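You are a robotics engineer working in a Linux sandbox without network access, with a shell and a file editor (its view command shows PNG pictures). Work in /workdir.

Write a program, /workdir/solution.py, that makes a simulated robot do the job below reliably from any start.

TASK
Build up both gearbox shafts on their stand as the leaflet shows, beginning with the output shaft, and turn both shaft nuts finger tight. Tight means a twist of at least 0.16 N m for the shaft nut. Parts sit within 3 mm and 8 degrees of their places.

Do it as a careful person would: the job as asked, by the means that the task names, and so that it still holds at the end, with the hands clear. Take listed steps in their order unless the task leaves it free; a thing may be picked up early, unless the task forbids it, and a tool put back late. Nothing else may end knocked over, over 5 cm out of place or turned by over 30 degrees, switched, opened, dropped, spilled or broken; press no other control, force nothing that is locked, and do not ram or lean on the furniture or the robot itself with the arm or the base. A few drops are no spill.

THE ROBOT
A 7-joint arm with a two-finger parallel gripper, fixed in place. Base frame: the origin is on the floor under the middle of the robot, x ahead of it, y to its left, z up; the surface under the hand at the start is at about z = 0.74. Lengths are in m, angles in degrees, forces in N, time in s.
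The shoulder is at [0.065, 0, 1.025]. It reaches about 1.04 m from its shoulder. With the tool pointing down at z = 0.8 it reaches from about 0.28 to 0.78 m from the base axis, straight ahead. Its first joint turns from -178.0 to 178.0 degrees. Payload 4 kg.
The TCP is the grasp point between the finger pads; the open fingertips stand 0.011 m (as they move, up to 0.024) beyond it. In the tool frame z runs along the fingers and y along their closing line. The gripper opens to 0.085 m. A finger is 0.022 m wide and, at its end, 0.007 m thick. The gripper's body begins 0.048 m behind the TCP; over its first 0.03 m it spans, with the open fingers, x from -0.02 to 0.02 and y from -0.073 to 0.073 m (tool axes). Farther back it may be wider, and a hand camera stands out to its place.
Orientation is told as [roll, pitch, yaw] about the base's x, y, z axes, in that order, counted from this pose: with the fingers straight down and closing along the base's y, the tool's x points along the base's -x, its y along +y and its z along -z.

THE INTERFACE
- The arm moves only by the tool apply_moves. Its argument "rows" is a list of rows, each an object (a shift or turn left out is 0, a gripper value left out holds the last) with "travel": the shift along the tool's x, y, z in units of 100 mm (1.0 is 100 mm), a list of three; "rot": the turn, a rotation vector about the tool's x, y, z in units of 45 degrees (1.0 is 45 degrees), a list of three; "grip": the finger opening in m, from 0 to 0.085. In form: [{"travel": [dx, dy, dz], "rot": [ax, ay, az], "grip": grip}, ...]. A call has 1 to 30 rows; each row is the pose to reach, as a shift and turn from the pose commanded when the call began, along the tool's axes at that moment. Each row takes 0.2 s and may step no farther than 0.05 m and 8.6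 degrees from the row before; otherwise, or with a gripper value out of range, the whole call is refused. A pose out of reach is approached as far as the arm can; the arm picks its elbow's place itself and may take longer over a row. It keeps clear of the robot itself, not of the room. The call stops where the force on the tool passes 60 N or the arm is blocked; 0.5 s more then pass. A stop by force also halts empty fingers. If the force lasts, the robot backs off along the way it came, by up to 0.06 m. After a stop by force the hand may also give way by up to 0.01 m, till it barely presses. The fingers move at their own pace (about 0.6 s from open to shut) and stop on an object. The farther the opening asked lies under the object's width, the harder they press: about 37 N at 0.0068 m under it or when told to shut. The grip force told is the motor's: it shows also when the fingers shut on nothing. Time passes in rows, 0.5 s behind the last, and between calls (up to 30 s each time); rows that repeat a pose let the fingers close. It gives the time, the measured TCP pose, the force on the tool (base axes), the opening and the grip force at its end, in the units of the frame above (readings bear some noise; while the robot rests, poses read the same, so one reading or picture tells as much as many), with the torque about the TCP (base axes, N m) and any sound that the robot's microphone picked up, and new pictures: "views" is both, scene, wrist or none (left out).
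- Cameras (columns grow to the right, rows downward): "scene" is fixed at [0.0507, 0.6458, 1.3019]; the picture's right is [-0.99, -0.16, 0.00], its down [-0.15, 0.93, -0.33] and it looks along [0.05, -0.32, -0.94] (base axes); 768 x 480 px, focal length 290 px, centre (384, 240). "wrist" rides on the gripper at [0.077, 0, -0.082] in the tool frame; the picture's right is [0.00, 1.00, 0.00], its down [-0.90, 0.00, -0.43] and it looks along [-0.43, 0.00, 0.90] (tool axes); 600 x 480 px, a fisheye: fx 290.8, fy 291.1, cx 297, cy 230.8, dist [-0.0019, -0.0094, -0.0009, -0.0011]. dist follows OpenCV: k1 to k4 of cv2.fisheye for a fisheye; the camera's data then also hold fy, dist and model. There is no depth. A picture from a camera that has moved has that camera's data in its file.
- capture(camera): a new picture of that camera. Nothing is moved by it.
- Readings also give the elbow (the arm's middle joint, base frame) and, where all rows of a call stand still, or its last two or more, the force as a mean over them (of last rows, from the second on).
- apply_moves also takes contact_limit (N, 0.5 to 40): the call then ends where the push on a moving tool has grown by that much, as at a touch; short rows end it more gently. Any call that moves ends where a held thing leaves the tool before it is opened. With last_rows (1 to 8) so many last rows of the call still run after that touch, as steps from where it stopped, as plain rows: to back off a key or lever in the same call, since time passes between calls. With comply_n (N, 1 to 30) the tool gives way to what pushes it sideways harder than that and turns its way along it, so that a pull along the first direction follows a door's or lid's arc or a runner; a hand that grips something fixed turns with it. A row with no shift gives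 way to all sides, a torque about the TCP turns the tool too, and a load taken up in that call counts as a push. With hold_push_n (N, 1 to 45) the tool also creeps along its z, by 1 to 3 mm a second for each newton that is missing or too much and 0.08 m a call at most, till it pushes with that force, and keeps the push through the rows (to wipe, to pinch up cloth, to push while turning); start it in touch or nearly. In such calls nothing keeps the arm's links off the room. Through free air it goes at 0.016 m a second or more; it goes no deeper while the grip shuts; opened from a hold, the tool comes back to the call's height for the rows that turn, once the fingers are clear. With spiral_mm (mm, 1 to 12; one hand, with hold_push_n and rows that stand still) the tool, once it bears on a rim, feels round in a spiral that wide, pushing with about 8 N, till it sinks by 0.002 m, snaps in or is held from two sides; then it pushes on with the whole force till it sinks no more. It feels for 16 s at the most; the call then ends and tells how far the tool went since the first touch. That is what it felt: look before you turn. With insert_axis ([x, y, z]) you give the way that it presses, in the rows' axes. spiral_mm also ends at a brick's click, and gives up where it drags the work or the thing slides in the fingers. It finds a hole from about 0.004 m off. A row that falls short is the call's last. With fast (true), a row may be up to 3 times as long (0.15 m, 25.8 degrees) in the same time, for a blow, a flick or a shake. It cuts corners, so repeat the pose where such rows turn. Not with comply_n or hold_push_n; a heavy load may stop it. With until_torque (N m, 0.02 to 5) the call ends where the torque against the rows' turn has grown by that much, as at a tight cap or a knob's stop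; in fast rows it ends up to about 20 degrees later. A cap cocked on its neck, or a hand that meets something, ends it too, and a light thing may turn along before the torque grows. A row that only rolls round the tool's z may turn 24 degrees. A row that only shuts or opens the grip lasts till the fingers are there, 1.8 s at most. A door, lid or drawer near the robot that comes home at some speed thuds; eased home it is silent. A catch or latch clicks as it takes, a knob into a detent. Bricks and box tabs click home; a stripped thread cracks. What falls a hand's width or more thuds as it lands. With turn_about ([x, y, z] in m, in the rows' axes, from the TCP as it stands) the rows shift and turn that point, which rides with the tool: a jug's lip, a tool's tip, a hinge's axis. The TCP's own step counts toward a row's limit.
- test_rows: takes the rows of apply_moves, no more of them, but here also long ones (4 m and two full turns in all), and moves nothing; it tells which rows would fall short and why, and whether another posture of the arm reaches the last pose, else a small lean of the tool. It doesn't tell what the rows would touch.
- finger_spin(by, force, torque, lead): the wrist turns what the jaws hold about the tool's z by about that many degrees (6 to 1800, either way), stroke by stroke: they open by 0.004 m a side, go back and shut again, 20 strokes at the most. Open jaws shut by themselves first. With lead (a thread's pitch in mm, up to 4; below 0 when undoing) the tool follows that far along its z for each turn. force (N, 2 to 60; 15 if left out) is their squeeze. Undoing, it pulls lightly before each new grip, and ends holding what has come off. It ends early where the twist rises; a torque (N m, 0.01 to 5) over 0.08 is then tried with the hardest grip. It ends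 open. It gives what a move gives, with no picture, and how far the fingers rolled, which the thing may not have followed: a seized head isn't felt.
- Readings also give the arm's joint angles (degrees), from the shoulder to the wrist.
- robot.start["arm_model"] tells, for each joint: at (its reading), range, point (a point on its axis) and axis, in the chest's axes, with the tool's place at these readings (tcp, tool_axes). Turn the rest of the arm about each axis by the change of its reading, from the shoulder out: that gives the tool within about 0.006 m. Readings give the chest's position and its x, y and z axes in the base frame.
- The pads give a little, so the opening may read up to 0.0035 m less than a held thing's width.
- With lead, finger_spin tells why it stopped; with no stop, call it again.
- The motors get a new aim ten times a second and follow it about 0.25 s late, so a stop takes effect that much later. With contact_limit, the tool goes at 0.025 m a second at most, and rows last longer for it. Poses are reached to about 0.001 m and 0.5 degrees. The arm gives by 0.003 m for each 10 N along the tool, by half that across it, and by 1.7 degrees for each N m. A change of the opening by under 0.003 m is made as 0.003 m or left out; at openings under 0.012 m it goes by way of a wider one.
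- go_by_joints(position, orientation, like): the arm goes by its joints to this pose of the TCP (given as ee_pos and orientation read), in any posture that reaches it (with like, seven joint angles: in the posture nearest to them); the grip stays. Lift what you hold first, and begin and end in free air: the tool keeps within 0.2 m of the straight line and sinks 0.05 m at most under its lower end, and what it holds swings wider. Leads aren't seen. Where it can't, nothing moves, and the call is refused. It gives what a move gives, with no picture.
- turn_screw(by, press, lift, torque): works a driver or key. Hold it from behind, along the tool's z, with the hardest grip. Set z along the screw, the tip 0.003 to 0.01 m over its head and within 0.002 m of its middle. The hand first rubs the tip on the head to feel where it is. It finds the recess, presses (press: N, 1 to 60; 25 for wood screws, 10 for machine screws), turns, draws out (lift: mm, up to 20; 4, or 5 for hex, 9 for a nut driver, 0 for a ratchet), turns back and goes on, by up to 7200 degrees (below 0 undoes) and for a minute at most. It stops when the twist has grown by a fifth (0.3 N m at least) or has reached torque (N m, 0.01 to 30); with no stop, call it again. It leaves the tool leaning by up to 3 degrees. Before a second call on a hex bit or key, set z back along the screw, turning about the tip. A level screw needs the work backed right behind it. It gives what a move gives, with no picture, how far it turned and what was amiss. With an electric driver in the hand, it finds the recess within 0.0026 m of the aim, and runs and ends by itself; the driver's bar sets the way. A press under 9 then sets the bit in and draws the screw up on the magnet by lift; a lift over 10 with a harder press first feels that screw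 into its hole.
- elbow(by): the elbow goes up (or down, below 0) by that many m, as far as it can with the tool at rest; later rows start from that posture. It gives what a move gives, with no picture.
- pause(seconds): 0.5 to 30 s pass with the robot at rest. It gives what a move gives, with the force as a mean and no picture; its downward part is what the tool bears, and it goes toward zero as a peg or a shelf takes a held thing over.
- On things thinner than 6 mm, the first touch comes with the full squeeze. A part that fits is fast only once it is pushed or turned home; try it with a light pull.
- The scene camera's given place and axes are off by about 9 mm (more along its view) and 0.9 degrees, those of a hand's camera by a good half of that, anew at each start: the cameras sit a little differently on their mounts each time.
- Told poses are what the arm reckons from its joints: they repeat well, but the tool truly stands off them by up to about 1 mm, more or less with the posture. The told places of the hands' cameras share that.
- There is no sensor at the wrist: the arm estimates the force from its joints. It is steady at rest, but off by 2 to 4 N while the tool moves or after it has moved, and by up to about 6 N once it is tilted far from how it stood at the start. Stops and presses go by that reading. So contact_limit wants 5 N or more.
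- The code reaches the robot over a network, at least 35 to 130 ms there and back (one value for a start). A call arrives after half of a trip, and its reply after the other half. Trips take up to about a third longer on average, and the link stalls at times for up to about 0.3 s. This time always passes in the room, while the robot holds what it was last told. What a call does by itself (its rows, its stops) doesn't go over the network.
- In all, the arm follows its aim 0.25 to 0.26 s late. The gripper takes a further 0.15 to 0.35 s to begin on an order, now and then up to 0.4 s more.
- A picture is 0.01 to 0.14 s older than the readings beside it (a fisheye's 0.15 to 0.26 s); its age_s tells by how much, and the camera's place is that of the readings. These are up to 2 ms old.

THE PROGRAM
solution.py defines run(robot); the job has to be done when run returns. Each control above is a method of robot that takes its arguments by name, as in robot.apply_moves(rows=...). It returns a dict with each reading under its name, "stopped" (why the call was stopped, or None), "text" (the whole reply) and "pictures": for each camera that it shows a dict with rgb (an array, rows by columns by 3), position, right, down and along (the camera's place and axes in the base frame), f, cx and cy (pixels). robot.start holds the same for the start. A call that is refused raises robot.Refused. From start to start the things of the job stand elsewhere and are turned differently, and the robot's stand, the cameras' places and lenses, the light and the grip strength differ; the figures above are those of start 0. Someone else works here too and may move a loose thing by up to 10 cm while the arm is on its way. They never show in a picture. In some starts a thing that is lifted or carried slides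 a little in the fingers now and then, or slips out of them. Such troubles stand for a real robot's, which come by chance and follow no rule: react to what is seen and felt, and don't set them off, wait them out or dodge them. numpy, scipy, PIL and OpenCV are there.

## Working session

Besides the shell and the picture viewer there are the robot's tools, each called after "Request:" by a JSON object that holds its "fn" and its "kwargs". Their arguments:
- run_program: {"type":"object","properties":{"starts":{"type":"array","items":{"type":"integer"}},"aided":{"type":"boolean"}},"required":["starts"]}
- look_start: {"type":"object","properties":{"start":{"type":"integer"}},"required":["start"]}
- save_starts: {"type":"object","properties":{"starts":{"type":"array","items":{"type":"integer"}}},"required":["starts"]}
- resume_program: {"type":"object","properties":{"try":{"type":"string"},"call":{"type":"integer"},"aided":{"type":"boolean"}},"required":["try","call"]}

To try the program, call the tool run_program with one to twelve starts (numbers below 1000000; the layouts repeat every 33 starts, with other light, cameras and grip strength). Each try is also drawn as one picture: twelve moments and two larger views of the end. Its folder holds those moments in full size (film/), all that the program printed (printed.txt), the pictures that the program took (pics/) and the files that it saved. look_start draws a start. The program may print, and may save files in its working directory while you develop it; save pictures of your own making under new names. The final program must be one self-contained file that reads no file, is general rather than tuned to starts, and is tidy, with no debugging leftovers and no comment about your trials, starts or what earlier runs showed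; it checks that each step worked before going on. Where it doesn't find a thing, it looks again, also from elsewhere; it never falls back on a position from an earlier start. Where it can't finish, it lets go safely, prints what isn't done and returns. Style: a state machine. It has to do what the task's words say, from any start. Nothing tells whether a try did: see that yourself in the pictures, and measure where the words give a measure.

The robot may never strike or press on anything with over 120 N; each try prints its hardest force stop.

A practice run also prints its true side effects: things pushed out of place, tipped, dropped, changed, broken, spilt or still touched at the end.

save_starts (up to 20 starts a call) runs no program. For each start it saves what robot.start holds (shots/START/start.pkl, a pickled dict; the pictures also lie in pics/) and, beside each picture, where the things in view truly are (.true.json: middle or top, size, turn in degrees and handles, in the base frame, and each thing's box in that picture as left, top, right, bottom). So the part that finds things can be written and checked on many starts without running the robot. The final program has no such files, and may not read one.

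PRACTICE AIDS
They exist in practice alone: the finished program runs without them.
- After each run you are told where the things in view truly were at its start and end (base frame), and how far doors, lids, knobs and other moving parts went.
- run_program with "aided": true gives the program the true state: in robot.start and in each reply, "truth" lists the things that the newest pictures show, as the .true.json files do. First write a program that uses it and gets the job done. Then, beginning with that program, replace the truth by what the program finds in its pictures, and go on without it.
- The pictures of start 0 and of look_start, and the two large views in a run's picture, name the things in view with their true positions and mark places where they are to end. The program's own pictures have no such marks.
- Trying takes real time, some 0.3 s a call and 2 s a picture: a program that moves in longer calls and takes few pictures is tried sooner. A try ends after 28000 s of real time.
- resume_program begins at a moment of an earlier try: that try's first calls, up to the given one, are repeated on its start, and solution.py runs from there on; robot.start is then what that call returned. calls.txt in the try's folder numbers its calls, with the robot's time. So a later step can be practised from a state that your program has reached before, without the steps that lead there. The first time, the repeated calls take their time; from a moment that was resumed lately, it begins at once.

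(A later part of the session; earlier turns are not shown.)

```bash
cd /workdir && cat src/10_header.py src/20_geometry.py src/25_paints.py src/30_camera.py src/35_shapes.py src/36_parts.py
```

```text
"""Builds up both gearbox shafts on their stand and turns their nuts finger tight.

Lengths are in m and angles in degrees unless a comment says otherwise.
"""
import contextlib
import copy
import itertools

import cv2
import numpy as np
from scipy.spatial.transform import Rotation

TABLE_Z = 0.74
MAX_OPENING = 0.085


# ---------------------------------------------------------------- geometry

UP = np.array([0.0, 0.0, 1.0])
TOOL_DOWN = np.diag([-1.0, 1.0, -1.0])


def unit(vector):
    return vector / (np.linalg.norm(vector, axis=-1, keepdims=True) + 1e-12)


def turn(axis, degrees):
    return cv2.Rodrigues(unit(np.asarray(axis, float)) * np.radians(degrees))[0]


def angle_between(a, b):
    return np.degrees(np.arccos(np.clip(unit(a) @ unit(b), -1, 1)))


def swing(a, b):
    """The shortest rotation that takes direction a to direction b."""
    axis = np.cross(a, b)
    if np.linalg.norm(axis) < 1e-9:
        axis = np.cross(a, [1.0, 0.1, 0.0])
    return turn(axis, angle_between(a, b))


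def wrap(degrees):
    return (degrees + 180) % 360 - 180


def bearing_of(vector):
    return np.degrees(np.arctan2(vector[1], vector[0]))


class Pose:
    """A place and three axes (the columns of rot)."""

    def __init__(self, pos=(0, 0, 0), rot=np.eye(3)):
        self.pos = np.array(pos, float)
        self.rot = np.array(rot, float)

    @property
    def axis(self):
        return self.rot[:, 2]

    def __matmul__(self, other):
        return Pose(self.pos + self.rot @ other.pos, self.rot @ other.rot)

    def inverse(self):
        return Pose(-self.pos @ self.rot, self.rot.T)

    def to_world(self, points):
        return np.asarray(points) @ self.rot.T + self.pos

    def to_local(self, points):
        return (np.asarray(points) - self.pos) @ self.rot

    def shifted(self, shift):
        return Pose(self.pos + shift, self.rot)

    def at_height(self, z):
        return Pose([*self.pos[:2], z], self.rot)

    def nudged(self, step):
        """Shifted by step[:3] (m) and turned by step[3:] (rad), both along its own axes."""
        return self @ Pose(step[:3], cv2.Rodrigues(np.asarray(step[3:], float))[0])

    def gap_to(self, other):
        """Distance (m) and angle (degrees) to another pose."""
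        cosine = (np.trace(self.rot.T @ other.rot) - 1) / 2
        return np.linalg.norm(other.pos - self.pos), np.degrees(np.arccos(np.clip(cosine, -1, 1)))


# ---------------------------------------------------------------- colours

# A colour is (lightness, red over blue, green over both), relative to the board. A paint has
# its usual colour, the way in which that changes from dull to gleaming, and the scatter about it.
PAINTS = {
    "red":        ((-0.03, 1.03, -0.5), (0.09, -0.27, 0.13), (0.14, 0.06, 0.03)),
    "green":      ((0.08, -0.13, 0.67), (0.15, 0.01, -0.06), (0.12, 0.05, 0.09)),
    "orange":     ((0.30, 1.02, -0.14), (0.14, -0.25, 0.10), (0.12, 0.12, 0.04)),
    "yellow":     ((0.57, 0.68, 0.25), (0.01, 0.14, 0.06), (0.14, 0.07, 0.03)),
    "blue":       ((0.32, -0.72, -0.16), (0.02, 0.27, 0.045), (0.13, 0.06, 0.025)),
    "brass":      ((0.05, 0.85, 0.135), (0.37, -0.10, 0.03), (0.14, 0.15, 0.05)),
    "bronze":     ((0.02, 0.70, 0.08), (0.42, -0.16, 0.02), (0.15, 0.19, 0.06)),
    "zinc":       ((0.33, 0.56, 0.19), (0.27, -0.08, -0.01), (0.16, 0.08, 0.035)),
    "zinc flank": ((-0.32, 0.7, 0.11), (0.30, -0.08, 0.025), (0.14, 0.15, 0.055)),
    "black":      ((-0.93, 0.03, -0.01), (0.45, 0.00, 0.00), (0.15, 0.12, 0.025)),
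    "tinged":     ((-1.05, 0.15, -0.05), (0.24, -0.10, 0.00), (0.12, 0.15, 0.08)),
    "steel":      ((0.38, 0.03, -0.02), (0.00, 0.06, -0.03), (0.28, 0.06, 0.03)),
    "teeth":      ((-0.22, 0.08, -0.02), (0.47, -0.03, 0.0), (0.15, 0.15, 0.05)),
    "bore":       ((-1.05, 0.06, -0.01), (0.55, 0.00, 0.00), (0.15, 0.16, 0.03)),
    "gilt bore":  ((-0.95, 0.6, 0.02), (0.53, 0.20, 0.05), (0.20, 0.30, 0.07)),
    "flank":      ((-0.2, 0.17, -0.02), (0.26, -0.13, 0.00), (0.17, 0.11, 0.025)),
    "board":      ((0.14, 0.44, -0.02), (0.12, -0.04, 0.00), (0.04, 0.03, 0.012)),
    "table":      ((0.40, -0.01, 0.00), (0.22, 0.02, 0.00), (0.10, 0.06, 0.015)),
    "dim board":  ((-0.2, 0.50, -0.02), (0.20, -0.03, 0.00), (0.06, 0.06, 0.015)),
    "dim table":  ((-0.1, 0.02, 0.00), (0.22, 0.00, 0.00), (0.08, 0.09, 0.015)),
    "plate":      ((0.00, -0.42, -0.03), (0.05, 0.08, 0.00), (0.10, 0.04, 0.02)),
    "clutter":    ((-0.3, 0.10, 0.00), (0.00, 0.00, 0.00), (0.80, 0.50, 0.20)),
}
BACKGROUND = {"board": (0.7, 0.03), "dim board": (0.2, 0.02), "table": (0.02, 0.6), "dim table": (0.02, 0.25),
              "plate": (0.04, 0.04), "clutter": (0.1, 0.1)}  # the shares on and off the board
PAINT_NAMES = [name for name in PAINTS if name not in BACKGROUND] + ["hole", "any"]
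BOARD_TINT = np.array([1.28, 1.0, 0.78])


def colour_of(rgb):
    red, green, blue = np.moveaxis(rgb.astype(np.float32), -1, 0)
    light = (red + green + blue) / 3 + 0.15
    return np.stack([np.log(light), (red - blue) / light, (2 * green - red - blue) / light / 3**0.5], -1)


def paint_odds(colours, on_board):
    """For each paint, the log odds that a picture's colours are that paint and not the background."""
    chances = {}
    for name, (usual, gleam, scatter) in PAINTS.items():
        whiten = np.linalg.inv(np.linalg.cholesky(np.outer(gleam, gleam) + np.diag(np.square(scatter))))
        off = cv2.transform(colours, np.column_stack([whiten, -whiten @ usual]))
        spread = cv2.transform(off * off, np.array([[0.2, 0.2, 0.2, 1.0]]))
        chances[name] = float(np.linalg.det(whiten)) / np.square(spread * spread)
    background = sum((off + (on - off) * on_board) * chances[name] for name, (on, off) in BACKGROUND.items())
    chances["any"] = 0.3 * (chances["steel"] + chances["teeth"]) + chances["clutter"]
    chances["hole"] = chances["black"] + background
    return np.array([np.clip(np.log(chances[name] / background), -3, 3) * 40 for name in PAINT_NAMES], np.int8)


# ---------------------------------------------------------------- pictures

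def fingertip_reach(opening):
    """How far the fingertips stand beyond the TCP at an opening."""
    return np.sqrt(0.0571**2 - (0.0376 - (MAX_OPENING - opening) / 2) ** 2) - 0.032


def box_corners(x, y, z):
    return np.array(list(itertools.product(x, y, z)))


class View:
    """A picture with its camera; mount corrects the camera's told place."""

    def __init__(self, picture, mount=Pose()):
        self.lens = {key: value for key, value in picture.items() if key != "rgb"}
        axes = np.stack([picture["right"], picture["down"], picture["along"]], 1)
        self.told = Pose(picture["position"], Rotation.from_matrix(axes).as_matrix())
        self.pose = self.told @ mount
        self.rgb = cv2.GaussianBlur(np.asarray(picture["rgb"], np.uint8), (0, 0), 0.6)
        self.clear = np.zeros(self.rgb.shape[:2], np.uint8)
        self.clear[4:-4, 4:-4] = 1
        if "dist" in self.lens:
            rows, columns = np.indices(self.clear.shape)
            self.clear[np.hypot(columns - self.lens["cx"], rows - self.lens["cy"]) > 288] = 0
        self.odds = None

    def project(self, points):
        lens = self.lens
        x, y, z = np.moveaxis(self.pose.to_local(points), -1, 0)
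        if "dist" in lens:
            radius = np.hypot(x, y) + 1e-9
            angle = np.minimum(np.arctan2(radius, z), 1.5)
            square, (k1, k2, k3, k4) = angle * angle, lens["dist"]
            scale = angle * (1 + square * (k1 + square * (k2 + square * (k3 + square * k4)))) / radius
        else:
            scale = 1 / np.maximum(z, 1e-3)
        return np.stack([lens["cx"] + lens["f"] * x * scale,
                         lens["cy"] + lens.get("fy", lens["f"]) * y * scale], -1).astype(np.float32)

    def sample(self, image, points):
        pixels = self.project(points)
        if pixels.size == 0:
            return np.zeros(pixels.shape[:-1] + image.shape[2:], np.float32)
        values = cv2.remap(image, pixels.reshape(len(pixels), -1, 2), None, cv2.INTER_LINEAR)
        return values.reshape(pixels.shape[:-1] + image.shape[2:]).astype(np.float32)

    def shows(self, points):
        return self.sample(self.clear, points) > 0.5

    def shows_well(self, part):
        return self.shows(part.pose.to_world(part.shape.hull)).all() and angle_between(self.pose.pos - part.pose.pos, UP) < 35

    def hide(self, points):
        """Marks the part of the picture that a convex body covers."""
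        cv2.fillConvexPoly(self.clear, cv2.convexHull(np.round(self.project(points)).astype(np.int32)), 0)

    def hide_hand(self, tool, opening):
        pad, tip = opening / 2, fingertip_reach(opening)
        for side in (-1, 1):
            finger = box_corners((-0.0125, 0.0125), (pad - 0.001, pad + 0.016), (tip - 0.04, tip + 0.002))
            knuckle = box_corners((-0.022, 0.022), (pad, pad + 0.034), (tip - 0.05, tip - 0.034))
            root = box_corners((-0.022, 0.022), (0.004, 0.075), (-0.09, -0.07))
            palm = box_corners((-0.022, 0.022), (0, 0.04), (-0.08, -0.045))
            for body in (finger, np.vstack([knuckle, root]), palm):
                self.hide(tool.to_world(body * [1, side, 1]))

    def read_paints(self, white, board):
        """Works out the paints' odds; what is hidden counts for nothing, and glare against none."""
        on_board = cv2.fillPoly(np.zeros(self.clear.shape, np.float32), [np.round(self.project(board)).astype(np.int32)], 1)
        self.odds = paint_odds(colour_of(self.rgb / white), cv2.blur(on_board, (15, 15))) * self.clear.astype(np.int8)
        glare = self.rgb.max(2) > 235
        self.odds[:, glare] = np.maximum(self.odds[:, glare], 0)

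    def find_edges(self, points, tangents, tints, reach):
        """Looks across each model edge for the picture's edge, up to reach pixels away.

        A tint is the change of colour that is expected across the edge, or zero for any change.
        Gives the directions across (pixels per m), the offsets (pixels) and the edges' clarity (0 to 1).
        """
        sight = points - self.pose.pos
        pixel = np.linalg.norm(sight, axis=1, keepdims=True) / self.lens["f"]
        across = unit(np.cross(sight, tangents))
        offsets = np.arange(-reach - 2, reach + 3.0)
        probes = (points[:, None, None] + (across * pixel)[:, None, None] * offsets[:, None, None]
                  + (tangents * pixel)[:, None, None] * np.array([[-0.8], [0.8]]))
        colours = self.sample(self.rgb, probes).mean(2)
        change = (colours[:, 2:] - colours[:, :-2]) / 2
        slope = np.where(tints.any(1)[:, None], np.maximum((change * tints[:, None]).sum(2), 0),
                         np.linalg.norm(change, axis=2))
        before, peak, after, offsets = slope[:, :-2], slope[:, 1:-1], slope[:, 2:], offsets[2:-2]
        height = peak * ((peak >= before) & (peak >= after))
        clarity = height / (height + 2 + 0.03 * colours[:, 2:-2].mean(2))
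        best = np.arange(len(points)), (clarity**2 * np.exp(-(offsets / reach) ** 2 / 2)).argmax(1)
        fine = (before[best] - after[best]) / (before[best] - 2 * peak[best] + after[best] - 1e-6) / 2
        return across / pixel, offsets[best[1]] + np.clip(fine, -0.5, 0.5), clarity[best] ** 2


def robust_solve(slopes, offsets, weights, reach, stiffness, gone=0.0):
    """The step that best explains the offsets, with strays weighed down and a spring on the way gone."""
    step = np.zeros(slopes.shape[1])
    for spread in (reach, reach / 2, reach / 4, reach / 4):
        weighed = slopes * (weights / (1 + ((offsets - slopes @ step) / spread) ** 2))[:, None]
        step = np.linalg.solve(weighed.T @ slopes + np.diag(stiffness), weighed.T @ offsets - np.multiply(stiffness, gone))
    return step


# ---------------------------------------------------------------- the parts' shapes

TINTS = {"red": (0.8, -0.45, -0.35), "green": (-0.7, 0.7, 0.0), "orange": (0.7, 0.0, -0.7),
         "yellow": (0.35, 0.45, -0.8), "blue": (-0.7, 0.0, 0.7)}


class Shape:
    """A part that is round (or six-sided) about its z, with its middle at the origin.

    The outline goes from the top of the bore outward and round, as corners of
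    (radius in mm, height in mm, paint of the face that follows, how plain an edge the corner makes).
    The band is where the jaws take it: (width, lowest height, highest height) in mm.
    """

    def __init__(self, name, band, outline, either_way_up=False, hexagonal=False):
        self.name, self.either_way_up, self.hexagonal = name, either_way_up, hexagonal
        corners = np.array([corner[:2] for corner in outline]) / 1000
        self.bore, (self.radius, self.height) = corners[:, 0].min(), corners.max(0)
        self.corners = corners - [0, self.height / 2]
        self.paints = [corner[2] for corner in outline]
        self.key_paint = next(paint for paint in PAINTS if paint in self.paints)
        self.width = band[0] / 1000
        self.band = np.array(band[1:]) / 1000 - self.height / 2
        if hexagonal:
            self.radius /= np.cos(np.pi / 6)
        self.section = np.zeros((200, 200), np.uint8)
        cv2.fillPoly(self.section, [np.round(self.corners * 4000 + [0, 100]).astype(np.int32)], 1)
        self.section = cv2.erode(self.section, np.ones((3, 3)))
        self.make_faces()
        self.make_edges([corner[3] for corner in outline])
        self.drums = [(max(a[0], b[0]), b[1], a[1]) for a, b in zip(self.corners, self.corners[1:]) if a[1] - b[1] > 0.002]
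        self.hull = np.vstack([self.faces[0]] + [self.ring(*corner, 24)[0] for corner in self.corners])

    def ring(self, radius, height, count):
        """Points round the axis with their outward directions."""
        angles = (np.arange(count) + 0.5) * 2 * np.pi / count
        facing = np.round(angles * 3 / np.pi) * np.pi / 3 if self.hexagonal and radius > 1.1 * self.bore else angles
        radii = radius / np.cos(angles - facing)
        return (np.stack([radii * np.cos(angles), radii * np.sin(angles), 0 * angles + height], 1),
                np.stack([np.cos(facing), np.sin(facing), 0 * angles], 1))

    def make_faces(self):
        rings, top, bottom = [], self.corners[0], self.corners[-1]
        holes = [(top, top * [0, 1], "hole"), (bottom * [0, 1], bottom, "hole")]
        for a, b, paint in [*zip(self.corners, np.roll(self.corners, -1, 0), self.paints), *holes]:
            length, (run, rise) = np.linalg.norm(b - a), unit(b - a)
            count = int(np.ceil(length / 0.006))
            for share in (np.arange(count) + 0.5) / count:
                radius, height = a + (b - a) * share
                points, outward = self.ring(radius, height, 24)
                area = 2 * np.pi * radius / 24 * length / count
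                rings.append((points, (UP * run - outward * rise) * area, [PAINT_NAMES.index(paint)] * 24))
        self.faces = [np.concatenate(column) for column in zip(*rings)]

    def make_edges(self, weights):
        lines, flanks = [], []
        for i, (radius, height) in enumerate(self.corners):
            above = self.corners[i - 1]
            flanks += [(max(radius, above[0]), z, 0.2 if self.paints[i - 1] == "teeth" else 1.0)
                       for z in np.arange(height + 0.002, above[1], 0.003)]
            if weights[i]:
                points, outward = self.ring(radius, height, 36)
                tint = np.subtract(TINTS.get(self.paints[i], (0, 0, 0)), TINTS.get(self.paints[i - 1], (0, 0, 0)))
                tints = np.tile(tint * np.sign(radius - above[0]), (36, 1))
                lines.append((points, np.cross(UP, outward), outward, tints, np.full(36, weights[i])))
        if self.hexagonal:
            for angle, height in itertools.product(range(30, 360, 60), np.linspace(-0.3, 0.3, 4) * self.height):
                outward = turn(UP, angle)[:, 0]
                lines.append(([outward * self.radius + UP * height], [UP], [outward], [np.zeros(3)], [1.0]))
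        self.edges, self.flanks = [np.concatenate(column) for column in zip(*lines)], np.array(flanks)

    def on_shaft(self):
        """The same shape with a shaft through it that hides its far side, and its black tinged by the part below."""
        shape, (points, normals, paints) = copy.copy(self), self.faces
        shape.faces = points, normals, np.where(paints == PAINT_NAMES.index("black"), PAINT_NAMES.index("tinged"), paints)
        shape.section = self.section | (np.arange(200) < min(self.bore, SHAFT_RADIUS) * 4000 - 2)
        return shape

    def unhidden(self, points, eye):
        """Which of its own points the part leaves in sight of the eye."""
        steps = np.array([1, 2, 4, 6.5, 9, 12, 15, 18, 22, 26, 30, 35, 40, 50, 65]) / 1000
        x, y, z = np.moveaxis(points[:, None] + unit(eye - points)[:, None] * steps[:, None], -1, 0)
        radius = np.hypot(x, y)
        if self.hexagonal:
            flat = np.maximum(abs(x), abs(x) / 2 + abs(y) * np.sqrt(0.75))
            radius = np.where(flat > self.bore + 0.001, flat, radius)
        rows, columns = np.clip(z * 4000 + 100.5, 0, 199), np.minimum(radius * 4000 + 0.5, 199)
        return ~self.section[rows.astype(int), columns.astype(int)].any(1)

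    def faces_seen(self, eye):
        """Points on the faces that the eye sees, their seen areas and their paints."""
        points, normals, paints = self.faces
        areas = (normals * unit(eye - points)).sum(1)
        keep = np.flatnonzero(areas > 0)
        keep = keep[self.unhidden(points[keep], eye)]
        return points[keep], areas[keep], paints[keep]

    def edges_seen(self, eye):
        """Points on the edges that the eye sees, with tangents, tints and weights."""
        lines = [self.edges]
        distance = np.hypot(*eye[:2])
        if not self.hexagonal and distance > 1.5 * self.radius:
            radii, heights, weights = self.flanks.T
            for side in (-1, 1):
                angles = np.arctan2(eye[1], eye[0]) + side * np.arccos(radii / distance)
                outward = np.stack([np.cos(angles), np.sin(angles), 0 * angles], 1)
                lines.append((outward * radii[:, None] + UP * heights[:, None], UP + 0 * outward, outward, 0 * outward, weights))
        points, tangents, outward, tints, weights = (np.concatenate(column) for column in zip(*lines))
        tints = tints * np.sign((np.cross(points - eye, tangents) * outward).sum(1, keepdims=True))
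        keep = self.unhidden(points, eye)
        return points[keep], tangents[keep], tints[keep], weights[keep]

    def depth_below(self, pose):
        """How far the part reaches below its middle."""
        radii = self.corners[:, 0] * (1.07 if self.hexagonal else 1)
        return (radii * np.hypot(*pose.axis[:2]) - self.corners[:, 1] * pose.axis[2]).max()

    def room_from(self, points):
        """How far points of its own frame are from the part, with the bore taken as filled."""
        x, y, z = np.moveaxis(points, -1, 0)
        return np.min([np.max([np.hypot(x, y) - radius, low - z, z - high], 0) for radius, low, high in self.drums], 0)


def pinion(colour, radius):
    return Shape(f"{colour} ringed pinion", (2 * radius, 0, 18), [
        (12.8, 17.3, "steel", 0.5), (radius - 7.8, 18.3, colour, 1), (radius - 4.8, 18.3, "teeth", 1),
        (radius - 0.3, 17.7, "teeth", 0), (radius - 0.8, 0, "teeth", 0), (radius - 4.8, 0, colour, 1),
        (radius - 7.8, 0, "steel", 1), (12.8, 0.6, "bore", 0.4)], either_way_up=True)


BEARING = Shape("ball bearing", (52, 0, 15), [
    (12.7, 14, "steel", 0.5), (16.6, 15.1, "red", 1), (21.2, 15.1, "steel", 1), (26, 14.6, "flank", 0.7),
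    (25.8, 0, "steel", 0.2), (21.2, 0, "red", 1), (16.6, 0, "steel", 1), (13.1, 0.3, "bore", 0.4)], either_way_up=True)
BUSH = Shape("needle bush", (31.4, 0, 36), [
    (12.6, 36, "brass", 1), (15.7, 35.7, "bronze", 1), (15.6, 0.3, "brass", 1), (12.8, 0, "gilt bore", 0.5)],
    either_way_up=True)
GREEN_GEAR = Shape("green ringed gear", (51, 21, 31), [
    (15.8, 35.5, "steel", 0.7), (20.4, 35.5, "flank", 0.2), (20.5, 30.5, "teeth", 0), (25, 30.5, "teeth", 0),
    (25, 20.4, "steel", 0), (29.9, 20.5, "green", 1), (37, 20.5, "teeth", 1), (41.7, 19.5, "teeth", 0),
    (41, 6, "teeth", 0), (37, 5.5, "green", 1), (29.9, 5.5, "steel", 1), (21.8, 6, "flank", 0), (22, 0, "steel", 0.7),
    (16.3, 0.2, "bore", 0.4)])
ORANGE_GEAR = Shape("orange ringed gear", (73, 9, 26), [
    (15.9, 35.8, "steel", 0.7), (22, 35.8, "flank", 0.7), (21.8, 26, "steel", 0), (24.8, 26.6, "orange", 1),
    (32.1, 26.6, "teeth", 1), (36.7, 25.5, "teeth", 0), (36.2, 12, "teeth", 0), (32.2, 11.5, "orange", 1),
    (25, 11.5, "teeth", 0), (25, 5, "teeth", 0), (20.5, 5, "flank", 0), (20.4, 0, "steel", 0.2), (16.1, 1, "bore", 0.4)])
BAULK_RING = Shape("baulk ring", (56.8, 0, 8.7), [
    (20.7, 7.9, "brass", 1), (27.2, 8.7, "brass", 1), (27.3, 0, "brass", 0.1), (21.8, 0, "brass", 0.5)])
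HUB = Shape("synchro hub", (60, 4.5, 19.5), [
    (12.7, 23.3, "steel", 1), (20.3, 23.3, "flank", 1), (21.9, 20.2, "black", 1), (30, 19.3, "black", 1),
    (29.8, 5, "black", 1), (21.9, 4, "flank", 0), (20.3, 0, "steel", 0), (13, 0.7, "bore", 0.4)], either_way_up=True)
SPACER = Shape("spacer sleeve", (33.8, 0, 16), [
    (12.8, 15, "black", 1), (15, 16, "black", 0), (17, 15.5, "black", 1), (16.9, 0.5, "black", 1),
    (15, 0, "black", 0), (12.8, 1, "black", 0.7)], either_way_up=True)
NUT = Shape("shaft nut", (30, 0, 14), [
    (10.2, 14, "zinc", 1), (15.1, 13.6, "zinc flank", 1), (14.8, 0, "zinc", 0.6), (10.6, 0.2, "gilt bore", 0.4)],
    either_way_up=True, hexagonal=True)
YELLOW_PINION, RED_PINION, BLUE_PINION = pinion("yellow", 22.5), pinion("red", 26), pinion("blue", 29.5)
DOG_TEETH_SIDES = {GREEN_GEAR: 1, ORANGE_GEAR: -1}

# The leaflet's steps: the shaft, the part, and the height of the seated part's foot over the board in mm.
STEPS = [("output", BEARING, 22), ("output", BUSH, 37), ("output", GREEN_GEAR, 37), ("output", BAULK_RING, 68),
         ("output", HUB, 73), ("output", BAULK_RING, 93.5), ("output", BUSH, 97.5), ("output", ORANGE_GEAR, 97.5),
         ("output", BEARING, 133.5), ("output", NUT, 149),
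         ("input", BEARING, 22), ("input", YELLOW_PINION, 37), ("input", SPACER, 55), ("input", RED_PINION, 71),
         ("input", SPACER, 89), ("input", BLUE_PINION, 105), ("input", BEARING, 123), ("input", NUT, 139)]
SHAPES = list(dict.fromkeys(shape for _, shape, _ in STEPS))
```

```bash
cd /workdir && cat src/40_stand.py src/45_finding.py src/50_arm.py
```

```text
# ---------------------------------------------------------------- the stand and its board

# The stand's frame: x from the output to the input shaft, y toward the leaflet, z up from the board's top.
BOARD_Z = TABLE_Z + 0.012
BOARD_MIDDLE, BOARD_HALF = np.array([0.0, -0.03, 0.0]), np.array([0.4185, 0.159])
PLATE_MIDDLE, PLATE_HALF = np.array([0.0, 0.0, 0.0115]), np.array([0.115, 0.06])
SHAFT_TIPS = {"output": np.array([-0.068, 0.0, 0.16]), "input": np.array([0.068, 0.0, 0.149])}
SHAFT_RADIUS, TIP_RADIUS, THREAD_LENGTH = 0.0125, 0.0104, 0.014
COLLAR_RADIUS, COLLAR_TOP = 0.024, 0.017


def beyond(points, middle, half):
    """How far points of the stand's frame lie outside a rectangle (below 0 inside)."""
    return (abs(points - middle)[..., :2] - half).max(-1)


def floor_under(stand, points):
    """The height of the plate, board or table under points."""
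    local = stand.to_local(points)
    return (TABLE_Z + (BOARD_Z - TABLE_Z) * (beyond(local, BOARD_MIDDLE, BOARD_HALF) < 0)
            + PLATE_MIDDLE[2] * (beyond(local, PLATE_MIDDLE, PLATE_HALF) < 0))


def grid(xs, ys, z):
    x, y = np.meshgrid(xs, ys)
    return np.stack([x, y, 0 * x + z], -1)


def spot_stand(views):
    """The stand's rough pose, from its blue plate on the brown board; None if they don't show."""
    points = grid(*[np.arange(-1.1, 1.1, 0.01)] * 2, BOARD_Z + 0.005)
    blue, brown, count = np.zeros((3,) + points.shape[:2], np.float32)
    for view in views:
        colours = view.sample(view.rgb, points)
        seen = view.shows(points) & (colours.max(-1) > 35)
        red, green, azure = np.moveaxis(np.log(colours + 8), -1, 0)
        blue += seen * np.clip((azure - red - 0.3) / 0.2, 0, 1)
        brown += seen * np.clip((red - azure - 0.15) / 0.15, 0, 1) * (abs(green - (red + azure) / 2) < 0.15)
        count += seen
    blue, brown = blue / np.maximum(count, 1), brown / np.maximum(count, 1)
    within_reach = abs(np.hypot(points[..., 0], points[..., 1]) - 0.55) < 0.3
    best, stand = 0.6, None
    for yaw in range(0, 360, 4):
        local = grid(*[np.arange(-50, 51) * 0.01] * 2, 0) @ turn(UP, yaw)
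        plate, off_board = beyond(local, PLATE_MIDDLE, PLATE_HALF) < 0, beyond(local, BOARD_MIDDLE, BOARD_HALF)
        plate, board, rim = (mask / mask.sum() for mask in (plate, (off_board < 0) & ~plate, abs(off_board - 0.02) < 0.02))
        match = (cv2.filter2D(blue, -1, plate - board) + cv2.filter2D(brown, -1, board - rim)) * within_reach
        if match.max() > best:
            x, y, _ = points.reshape(-1, 3)[match.argmax()]
            best, stand = match.max(), Pose([x, y, BOARD_Z], turn(UP, yaw))
    return stand


def rectangle_edges(middle, half, spacing):
    """Points along a rectangle with their tangents and outward directions."""
    sides = []
    for outward in np.array([[1.0, 0, 0], [-1, 0, 0], [0, 1, 0], [0, -1, 0]]):
        tangent = np.cross(UP, outward)
        length = abs(tangent[:2]) @ half - 2 * spacing
        points = middle + outward * (abs(outward[:2]) @ half) + np.arange(-length, length, spacing)[:, None] * tangent
        sides.append((points, tangent + 0 * points, outward + 0 * points))
    return [np.concatenate(column) for column in zip(*sides)]


def stand_edges(eye, coarse):
    """Points on the bare stand's outlines that the eye sees, with their tangents and tints."""
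    points, tangents, outward = rectangle_edges(PLATE_MIDDLE, PLATE_HALF, 0.006)
    lines = [(points, tangents, outward, np.tile(np.negative(TINTS["blue"]), (len(points), 1)))]
    if not coarse:
        points, tangents, outward = rectangle_edges(BOARD_MIDDLE, BOARD_HALF, 0.015)
        lines.append((points, tangents, outward, 0 * points))
        ring = np.array([turn(UP, angle)[:, 0] for angle in range(0, 360, 12)])
        for tip in SHAFT_TIPS.values():
            foot = tip * [1, 1, 0]
            for circle in (foot + UP * COLLAR_TOP + ring * COLLAR_RADIUS, tip + ring * TIP_RADIUS):
                lines.append((circle, np.cross(UP, ring), ring, 0 * ring))
            distance = np.hypot(*(eye - foot)[:2])
            for side in (-1, 1) if distance > 0.05 else ():
                outward = turn(UP, bearing_of(eye - foot) + side * np.degrees(np.arccos(SHAFT_RADIUS / distance)))[:, 0]
                points = foot + outward * SHAFT_RADIUS + np.linspace(0.03, 0.125, 16)[:, None] * UP
                lines.append((points, UP + 0 * points, outward + 0 * points, 0 * points))
    points, tangents, outward, tints = (np.concatenate(column) for column in zip(*lines))
    keep = coarse | ((unit(eye - points) * outward).sum(1) < 0.03)
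    for tip in SHAFT_TIPS.values():
        shares = np.linspace(0, 1, 30)[:, None, None] * ((tip[2] - points[:, 2:]) / (eye[2] - points[:, 2:]))
        passes = np.linalg.norm((points + (eye - points) * shares - tip)[..., :2], axis=2)
        keep &= (passes.min(0) > 0.015) | (passes[0] < 0.015)
    tints = tints * np.sign((np.cross(points - eye, tangents) * outward).sum(1, keepdims=True))
    return points[keep], tangents[keep], tints[keep]


def fit_stand(views, stand):
    """Fits the stand's pose and the camera's mount to the views; also gives the share of edges that match."""
    mount = Pose()
    for reach in (25, 25, 12, 6, 4, 3, 3, 2, 2):
        found = []
        for view in views:
            points, tangents, tints = stand_edges(stand.to_local(view.pose.pos), coarse=reach > 6)
            seen = view.shows(stand.to_world(points))
            points = stand.to_world(points[seen])
            across, offsets, clarity = view.find_edges(points, tangents[seen] @ stand.rot.T, tints[seen], reach)
            slopes = np.hstack([(across @ stand.rot)[:, :2], np.cross(points - stand.pos, across)[:, 2:],
                                -across @ view.pose.rot, -np.cross(points - view.pose.pos, across) @ view.pose.rot])
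            found.append((slopes, offsets, clarity))
        slopes, offsets, clarity = (np.concatenate(column) for column in zip(*found))
        step = robust_solve(slopes, offsets, clarity, reach, [1e3, 1e3, 10] + [1e5] * 3 + [3e4] * 3)
        stand, mount = stand.nudged([step[0], step[1], 0, 0, 0, step[2]]), mount.nudged(step[3:])
        for view in views:
            view.pose = view.told @ mount
    return stand, mount, np.mean((abs(offsets) < 1) & (clarity > 0.1))


def white_of(view, stand):
    """What a grey as light as the board looks like in a view; None if too little board shows."""
    points = grid(np.arange(-0.4, 0.4, 0.01), np.arange(-0.14, 0.12, 0.01), 0).reshape(-1, 3)
    points = stand.to_world(points[beyond(points, PLATE_MIDDLE, PLATE_HALF) > 0.015])
    points = points[view.shows(points) & (unit(view.pose.pos - points)[:, 2] > 0.5)]
    return np.median(view.sample(view.rgb, points), 0) / BOARD_TINT if len(points) > 150 else None


def board_outline(stand):
    corners = BOARD_MIDDLE + np.array([[1, 1, 0], [-1, 1, 0], [-1, -1, 0], [1, -1, 0]]) * [*BOARD_HALF, 0]
    return stand.to_world(np.linspace(corners, np.roll(corners, -1, 0), 30, axis=1).reshape(-1, 3))


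def hide_shafts(view, stand):
    for tip in SHAFT_TIPS.values():
        view.hide(stand.to_world(tip + box_corners((-0.014, 0.014), (-0.014, 0.014), (0.002, 0.02 - tip[2]))))
        view.hide(stand.to_world(tip * [1, 1, 0] + box_corners((-0.025, 0.025), (-0.025, 0.025), (0.012, 0.02))))


# ---------------------------------------------------------------- finding the parts

PLAIN = 0.5
LEAST_SCORES = {"black": 5.5, "brass": 3.5, "zinc": 3.5}  # shadows and the board can pass for these paints
NEAR_REACHES, WIDE_REACHES = (4, 3, 3, 2, 2), (8, 6, 4, 3, 2, 2)


def likeness(shape, pose, shifts, views):
    """How well the part explains the views' colours at each shift from a pose, and the area that it covers."""
    total, covered = np.zeros(len(shifts)), 1e-9
    for view in views:
        points, areas, paints = shape.faces_seen(pose.to_local(view.pose.pos))
        if abs(pose.axis[2]) < 0.35 and shape.key_paint in TINTS:
            paints = np.full_like(paints, PAINT_NAMES.index("any"))  # on its side, steel catches the light differently
        _, height, width = view.odds.shape
        pixels = np.round(view.project(pose.to_world(points))).astype(np.int32) @ np.int32([1, width])
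        moves = np.round(view.project(pose.pos + shifts) - view.project(pose.pos)).astype(np.int32) @ np.int32([1, width])
        areas = (areas / np.sum((view.pose.pos - pose.pos) ** 2)).astype(np.float32)
        total += areas @ view.odds.take((paints * height * width + pixels)[:, None] + moves, mode="clip") / 40
        covered += areas @ view.clear.take(pixels, mode="clip")
    return total, covered


def best_matches(shape, poses, shifts, views):
    """The poses, each at the shift that suits it most, with the likeliest first."""
    totals = np.array([likeness(shape, pose, shifts, views)[0] for pose in poses])
    return [poses[i].shifted(shifts[totals[i].argmax()]) for i in np.argsort(-totals.max(1))]


def leeway(frame, shift, tilt):
    """The motions left to a fit: so many mm along and degrees about the axes of a frame."""
    return np.kron(np.eye(2), frame) * np.concatenate([np.divide(shift, 1000), np.radians(tilt)])


def fit_edges(shape, pose, motions, views, reaches):
    """Moves a pose till the part's edges lie on those in the views; also gives the share that do."""
    gone = np.zeros(6)
    for reach in reaches:
        found = []
        for view in views:
            points, tangents, tints, weights = shape.edges_seen(pose.to_local(view.pose.pos))
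            points = pose.to_world(points)
            across, offsets, clarity = view.find_edges(points, tangents @ pose.rot.T, tints, reach)
            slopes = np.hstack([across, np.cross(points - pose.pos, across)]) @ motions
            found.append((slopes, offsets, clarity, weights * view.shows(points)))
        slopes, offsets, clarity, weights = (np.concatenate(column) for column in zip(*found))
        step = robust_solve(slopes, offsets, clarity * weights, reach, np.ones(6), gone)
        gone += step
        pose = Pose(pose.pos + motions[:3] @ step, cv2.Rodrigues(motions[3:] @ step)[0] @ pose.rot)
    return pose, weights @ (clarity / (1 + (offsets - slopes @ step) ** 2)) / max(weights.sum(), 25)


def tilt_of(pose):
    return angle_between(pose.axis, UP)


def resting(shape, pos, rot, floor):
    pose = Pose(pos, rot)
    return pose.shifted(UP * (floor + shape.depth_below(pose) - pos[2]))


def ways_to_lie(shape, spot, stand):
    """Poses in which a part may lie about a spot, set by set, with their motions and how many are worth a fit."""
    floors = set(floor_under(stand, spot + disc(0.03, 0.01)))
    sliding, free = leeway(np.eye(3), (4, 4, 0.1), (0, 0, 15)), leeway(np.eye(3), (4, 4, 3), (15, 15, 15))
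    flat = [0], [0], floors, sliding, 2
    on_side = [90], range(0, 180, 15), floors, free if shape.hexagonal else sliding, 1
    leaning = (22, 42), range(0, 360, 45), [min(floors)], free, 4
    for over, (*leans, motions, count) in itertools.product([0] if shape.either_way_up else (0, 180), (flat, leaning, on_side)):
        yield [resting(shape, spot, stand.rot @ turn(UP, way) @ turn([0, 1, 0], over + tilt) @ turn(UP, spin), floor)
               for tilt, way, floor, spin in itertools.product(*leans, (0, 20, 40) if shape.hexagonal else [0])], motions, count


def is_borne(shape, pose, stand):
    """Whether the table, board and plate alone would keep a part in a pose."""
    points = pose.to_world(shape.hull)
    gaps = points[:, 2] - floor_under(stand, points)
    near_edge = np.ptp(floor_under(stand, points[:, None] + disc(0.003, 0.003)), axis=1) > 0
    touching = (points - pose.pos)[(gaps < 0.003) | (near_edge & (gaps < 0.015))]
    return (len(touching) > 0 and gaps[~near_edge].min() > -0.003
            and all((touching @ turn(UP, way)[:, 0]).max() > -0.003 for way in range(0, 360, 45)))


def teeth_agree(shape, pose, views):
    """Whether teeth show where they should: they tell a gear's two sides apart, and the red pinion from a bearing."""
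    side = np.sign(pose.axis[2])
    if shape in DOG_TEETH_SIDES and abs(pose.axis[2]) > 0.5:
        radius, depth, counts, toothed = 0.0245, 0.005, slice(29, 32), side == DOG_TEETH_SIDES[shape]
    elif shape.key_paint == "red":
        radius, depth, counts, toothed = 0.024, 0, slice(18, 27), shape is RED_PINION
    else:
        return True
    circle = pose.to_world(shape.ring(radius, side * (shape.height / 2 - depth), 128)[0])
    ripples = [np.fft.rfft(np.log(view.sample(view.rgb, circle).mean(1) + 20))[counts] / 64 for view in views]
    return toothed == (np.linalg.norm(ripples, axis=1).mean() > 0.04)


def disc(radius, spacing):
    steps = np.arange(-round(radius / spacing), round(radius / spacing) + 1) * spacing
    points = grid(steps, steps, 0).reshape(-1, 3)
    return points[np.linalg.norm(points, axis=1) < radius + spacing / 2]


class Part:
    """A part at a pose, with how well its edges and its colours matched the views, and a score made of both."""

    def __init__(self, shape, pose, edges=0.0, colours=0.0, score=0.0):
        self.shape, self.pose, self.edges, self.colours, self.score = shape, pose, edges, colours, score

    def overlaps(self, other):
        return np.linalg.norm((self.pose.pos - other.pose.pos)[:2]) < 0.75 * (self.shape.radius + other.shape.radius)


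def fit_part(shape, pose, motions, views, reaches=NEAR_REACHES):
    """The part as it fits the views best near a pose."""
    pose, edges = fit_edges(shape, pose, motions, views, reaches)
    total, covered = likeness(shape, pose, np.zeros((1, 3)), views)
    nearness = sum(1 / np.sum((view.pose.pos - pose.pos) ** 2) for view in views)
    return Part(shape, pose, edges, total[0] / covered, edges * total[0] / nearness * 1e4)


def fit_lying_part(shape, spot, views, stand):
    """The part as it lies about a spot; more ways to lie are tried while its colours fit but its edges don't."""
    fits = []
    for poses, motions, count in ways_to_lie(shape, spot, stand):
        for tried, pose in enumerate(best_matches(shape, poses, disc(0.021, 0.003), views)[:3 * count], 1):
            part = fit_part(shape, best_matches(shape, [pose], disc(0.003, 0.001), views)[0], motions, views)
            if not is_borne(shape, part.pose, stand) or 0.5 < abs((tilt_of(part.pose) + 45) % 90 - 45) < 13:
                part.score *= 0.75
            if not teeth_agree(shape, part.pose, views):
                part.score *= 0.55
            fits.append(part)
            best = max(fits, key=lambda fit: fit.score)
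            if part.colours < 0.4 or tried >= count and (best.edges > 0.48 or part.colours < 1.8):
                break
    return best


def fit_held_part(shape, expected, tool, view, trust):
    """The part between the pads: where it is expected, or slid, or also swung about the pads' closing line.

    Each of these has to fit better than the one before it, by a margin that grows with trust (0 to 1).
    """
    sight = unit(expected.pos - view.pose.pos)
    shifts = np.arange(-0.015, 0.015, 0.001)[:, None] * np.cross(sight, tool.rot[:, 1])
    best = fit_part(shape, expected, leeway(tool.rot, (0.3, 0.3, 0.3), (0.5, 0.5, 0.5)), [view])
    for swings, play, margin in (([0], 0.3, 0.15), (range(-90, 91, 15), 15, 0.35)):
        poses = [Pose(expected.pos + sight * farther, turn(tool.rot[:, 1], swung) @ expected.rot)
                 for farther in (-0.003, 0.003, 0.01) for swung in swings]
        fits = [fit_part(shape, pose, leeway(tool.rot, (3, 0.5, 3), (0.5, play, 0.5)), [view], WIDE_REACHES)
                for pose in [expected] + best_matches(shape, poses, shifts, [view])]
        moved = max(fits, key=lambda part: plainness(part) - 5 * part.pose.gap_to(expected)[0])
        if moved.edges > (1 + margin * trust) * best.edges:
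            best = moved
    return best


def find_threaded_part(shape, lowest, highest, views):
    """The part on a shaft, with its middle anywhere from a pose up to a height; None if it doesn't show plainly."""
    poses = [lowest @ Pose(UP * rise, turn(UP, spin)) for rise in np.arange(0, highest - lowest.pos[2] + 0.003, 0.003)
             for spin in ((0, 20, 40) if shape.hexagonal else [0])]
    on_shaft = shape.on_shaft()
    fits = [fit_part(on_shaft, pose, leeway(np.eye(3), (0.3, 0.3, 3), (1, 1, 15)), views) for pose in poses]
    if len(views) > 1:
        fits += [fit_part(on_shaft, pose, leeway(np.eye(3), (3, 3, 3), (10, 10, 15)), views, WIDE_REACHES)
                 for pose in best_matches(on_shaft, poses, disc(shape.bore - TIP_RADIUS + 0.002, 0.001), views)]
    part = max(fits, key=plainness)
    return Part(shape, part.pose, part.edges, part.colours) if plainness(part) >= PLAIN else None


def plainness(part):
    return part.edges + 0.1 * np.clip(part.colours, -3, 1.5)


def likely_spots(shape, views, points):
    """The places on a grid of 3 mm where the views show much of a part's telltale paint."""
    found, weight = 0, 1e-9
    for view in views:
        nearness = view.shows(points) * unit(view.pose.pos - points)[..., 2] ** 6
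        painted = (view.odds[PAINT_NAMES.index(shape.key_paint)] > 60).astype(np.float32)
        found, weight = found + nearness * view.sample(painted, points), weight + nearness
    size = 2 * round(shape.radius / 0.003 + 1) + 1
    area = cv2.filter2D(found / (weight + 0.02) * 0.003**2, -1, cv2.getStructuringElement(cv2.MORPH_ELLIPSE, (size, size)))
    area = cv2.GaussianBlur(area, (0, 0), 2)
    return points[(area >= cv2.dilate(area, np.ones((9, 9)))) & (area > 70e-6)]


def find_parts(views, stand, points):
    """The loose parts that the views show over a grid of places."""
    fits, parts = [], []
    for shape in SHAPES:
        for spot in likely_spots(shape, views, points):
            near = [view for view in views if view.shows(spot + disc(0.02, 0.01)).mean() > 0.7]
            if near:
                near.sort(key=lambda view: np.linalg.norm(view.pose.pos - spot))
                fits.append(fit_lying_part(shape, spot, near[:3], stand))
    for part in sorted(fits, key=lambda part: -part.score):
        plain = part.score > LEAST_SCORES.get(part.shape.key_paint, 2.3) and part.edges > 0.26 and part.colours > 0.5
        if plain and not any(map(part.overlaps, parts)):
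            parts.append(part)
    return parts


# ---------------------------------------------------------------- the arm

SHOULDER = np.array([0.06, 0.0, 1.025])
UPPER_ARM, FOREARM, WRIST_TO_TCP = 0.421, 0.314, 0.31
CAMERA_ON_TOOL = np.array([0.077, 0.0, -0.082])


def tool_pose(pos, direction, roll):
    """The tool at pos, pointing along direction; at roll 0 its camera faces the robot."""
    yaw = bearing_of(pos - SHOULDER) + 180 + roll
    return Pose(pos, swing(-UP, direction) @ turn(UP, yaw) @ TOOL_DOWN)


def roll_of(pose):
    upright = swing(pose.axis, -UP) @ pose.rot
    return wrap(bearing_of(upright[:, 0]) - bearing_of(pose.pos - SHOULDER))


def posture(pose):
    """Shoulder-to-wrist distance and the joint angles that reach a pose with the elbow up."""
    wrist = pose.pos - WRIST_TO_TCP * pose.axis - SHOULDER
    span = np.linalg.norm(wrist)
    out = unit(wrist * [1, 1, 0])
    side = np.array([-out[1], out[0], 0.0])
    elbow = np.arccos(np.clip((span**2 - UPPER_ARM**2 - FOREARM**2) / (2 * UPPER_ARM * FOREARM), -1, 1))
    lift = np.arccos(wrist[2] / span) - np.arctan2(FOREARM * np.sin(elbow), UPPER_ARM + FOREARM * np.cos(elbow))
    forearm = out * np.sin(lift + elbow) + UP * np.cos(lift + elbow)
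    hinge = unit(np.cross(forearm, pose.axis))
    twist = np.arctan2(np.cross(hinge, side) @ forearm, hinge @ side)
    bend = np.arccos(np.clip(forearm @ pose.axis, -1, 1))
    roll = np.arctan2(hinge @ pose.rot[:, 0], -hinge @ pose.rot[:, 1])
    return span, np.degrees([np.arctan2(out[1], out[0]), lift, 0, elbow, twist, bend, roll])


def in_reach(pose, slack=False):
    """Whether the arm reaches a pose with some margin (a smaller one with slack, for poses on the way)."""
    span, joints = posture(pose)
    return (0.262 - 0.003 * slack < span < 0.722 + 0.004 * slack
            and (abs(joints[4:]) < np.array([150, 108, 155]) + 4 * slack).all())


def blend(start, goal, share):
    """A pose between two others, turning the way round that the wrist allows."""
    pos = start.pos + (goal.pos - start.pos) * share
    direction = unit(start.axis + (goal.axis - start.axis) * share)
    first, last = roll_of(start), roll_of(goal)
    if abs(wrap(last - first)) < 30:
        last = first + wrap(last - first)
    return tool_pose(pos, direction, first + (last - first) * share)


def path_through(poses, step):
    """Poses from the first (left out) through the others, at most a step or a row's turn apart."""
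    path = []
    for start, goal in zip(poses, poses[1:]):
        distance, angle = start.gap_to(goal)
        count = int(max(distance / step, angle / 7)) + 1
        while True:
            leg = [blend(start, goal, i / count) for i in range(count + 1)]
            if max(a.gap_to(b)[1] for a, b in zip(leg, leg[1:])) < 8:
                break
            count += 1 + count // 8
        path += leg[1:]
    return path


class Arm:
    """The robot's controls in terms of poses in the base frame."""

    def __init__(self, robot):
        self.robot = robot
        self.note(robot.start)

    def note(self, reply):
        self.reply = reply
        rot = Rotation.from_euler("xyz", reply["orientation"], degrees=True).as_matrix()
        self.pose = Pose(reply["ee_pos"], rot @ TOOL_DOWN)
        self.opening = reply["grip_width"]
        self.joints = np.array(reply["joint angles"])
        return reply

    def move(self, *goals, step=0.04, grip=None, **options):
        """Goes through the goals in rows of at most step; tells whether it got to the last."""
        path = path_through([self.pose, *goals], step)
        origin = self.pose
        for first in range(0, len(path), 30):
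            rows = []
            for pose in path[first:first + 30]:
                change = origin.inverse() @ pose
                rot = Rotation.from_matrix(change.rot).as_rotvec(degrees=True)
                rows.append({"travel": (change.pos * 10).tolist(), "rot": (rot / 45).tolist()})
                if grip is not None:
                    rows[-1]["grip"] = float(grip)
            self.note(self.robot.apply_moves(rows=rows, **options))
            origin = path[first + len(rows) - 1]
            distance, angle = self.pose.gap_to(origin)
            if self.reply["stopped"] or distance > 0.01 or angle > 3:
                return False
        return True

    def grip(self, opening):
        opening = float(np.clip(opening, 0, MAX_OPENING))
        self.note(self.robot.apply_moves(rows=[{"grip": opening}] * 2))

    def go_by_joints(self, pose):
        """Goes to a pose in free air, with the elbow up."""
        angles = Rotation.from_matrix(pose.rot @ TOOL_DOWN).as_euler("xyz", degrees=True)
        try:
            self.note(self.robot.go_by_joints(position=pose.pos.tolist(), orientation=angles.tolist(),
                                              like=posture(pose)[1].tolist()))
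        except self.robot.Refused:
            return False
        return self.pose.gap_to(pose)[0] < 0.01
```

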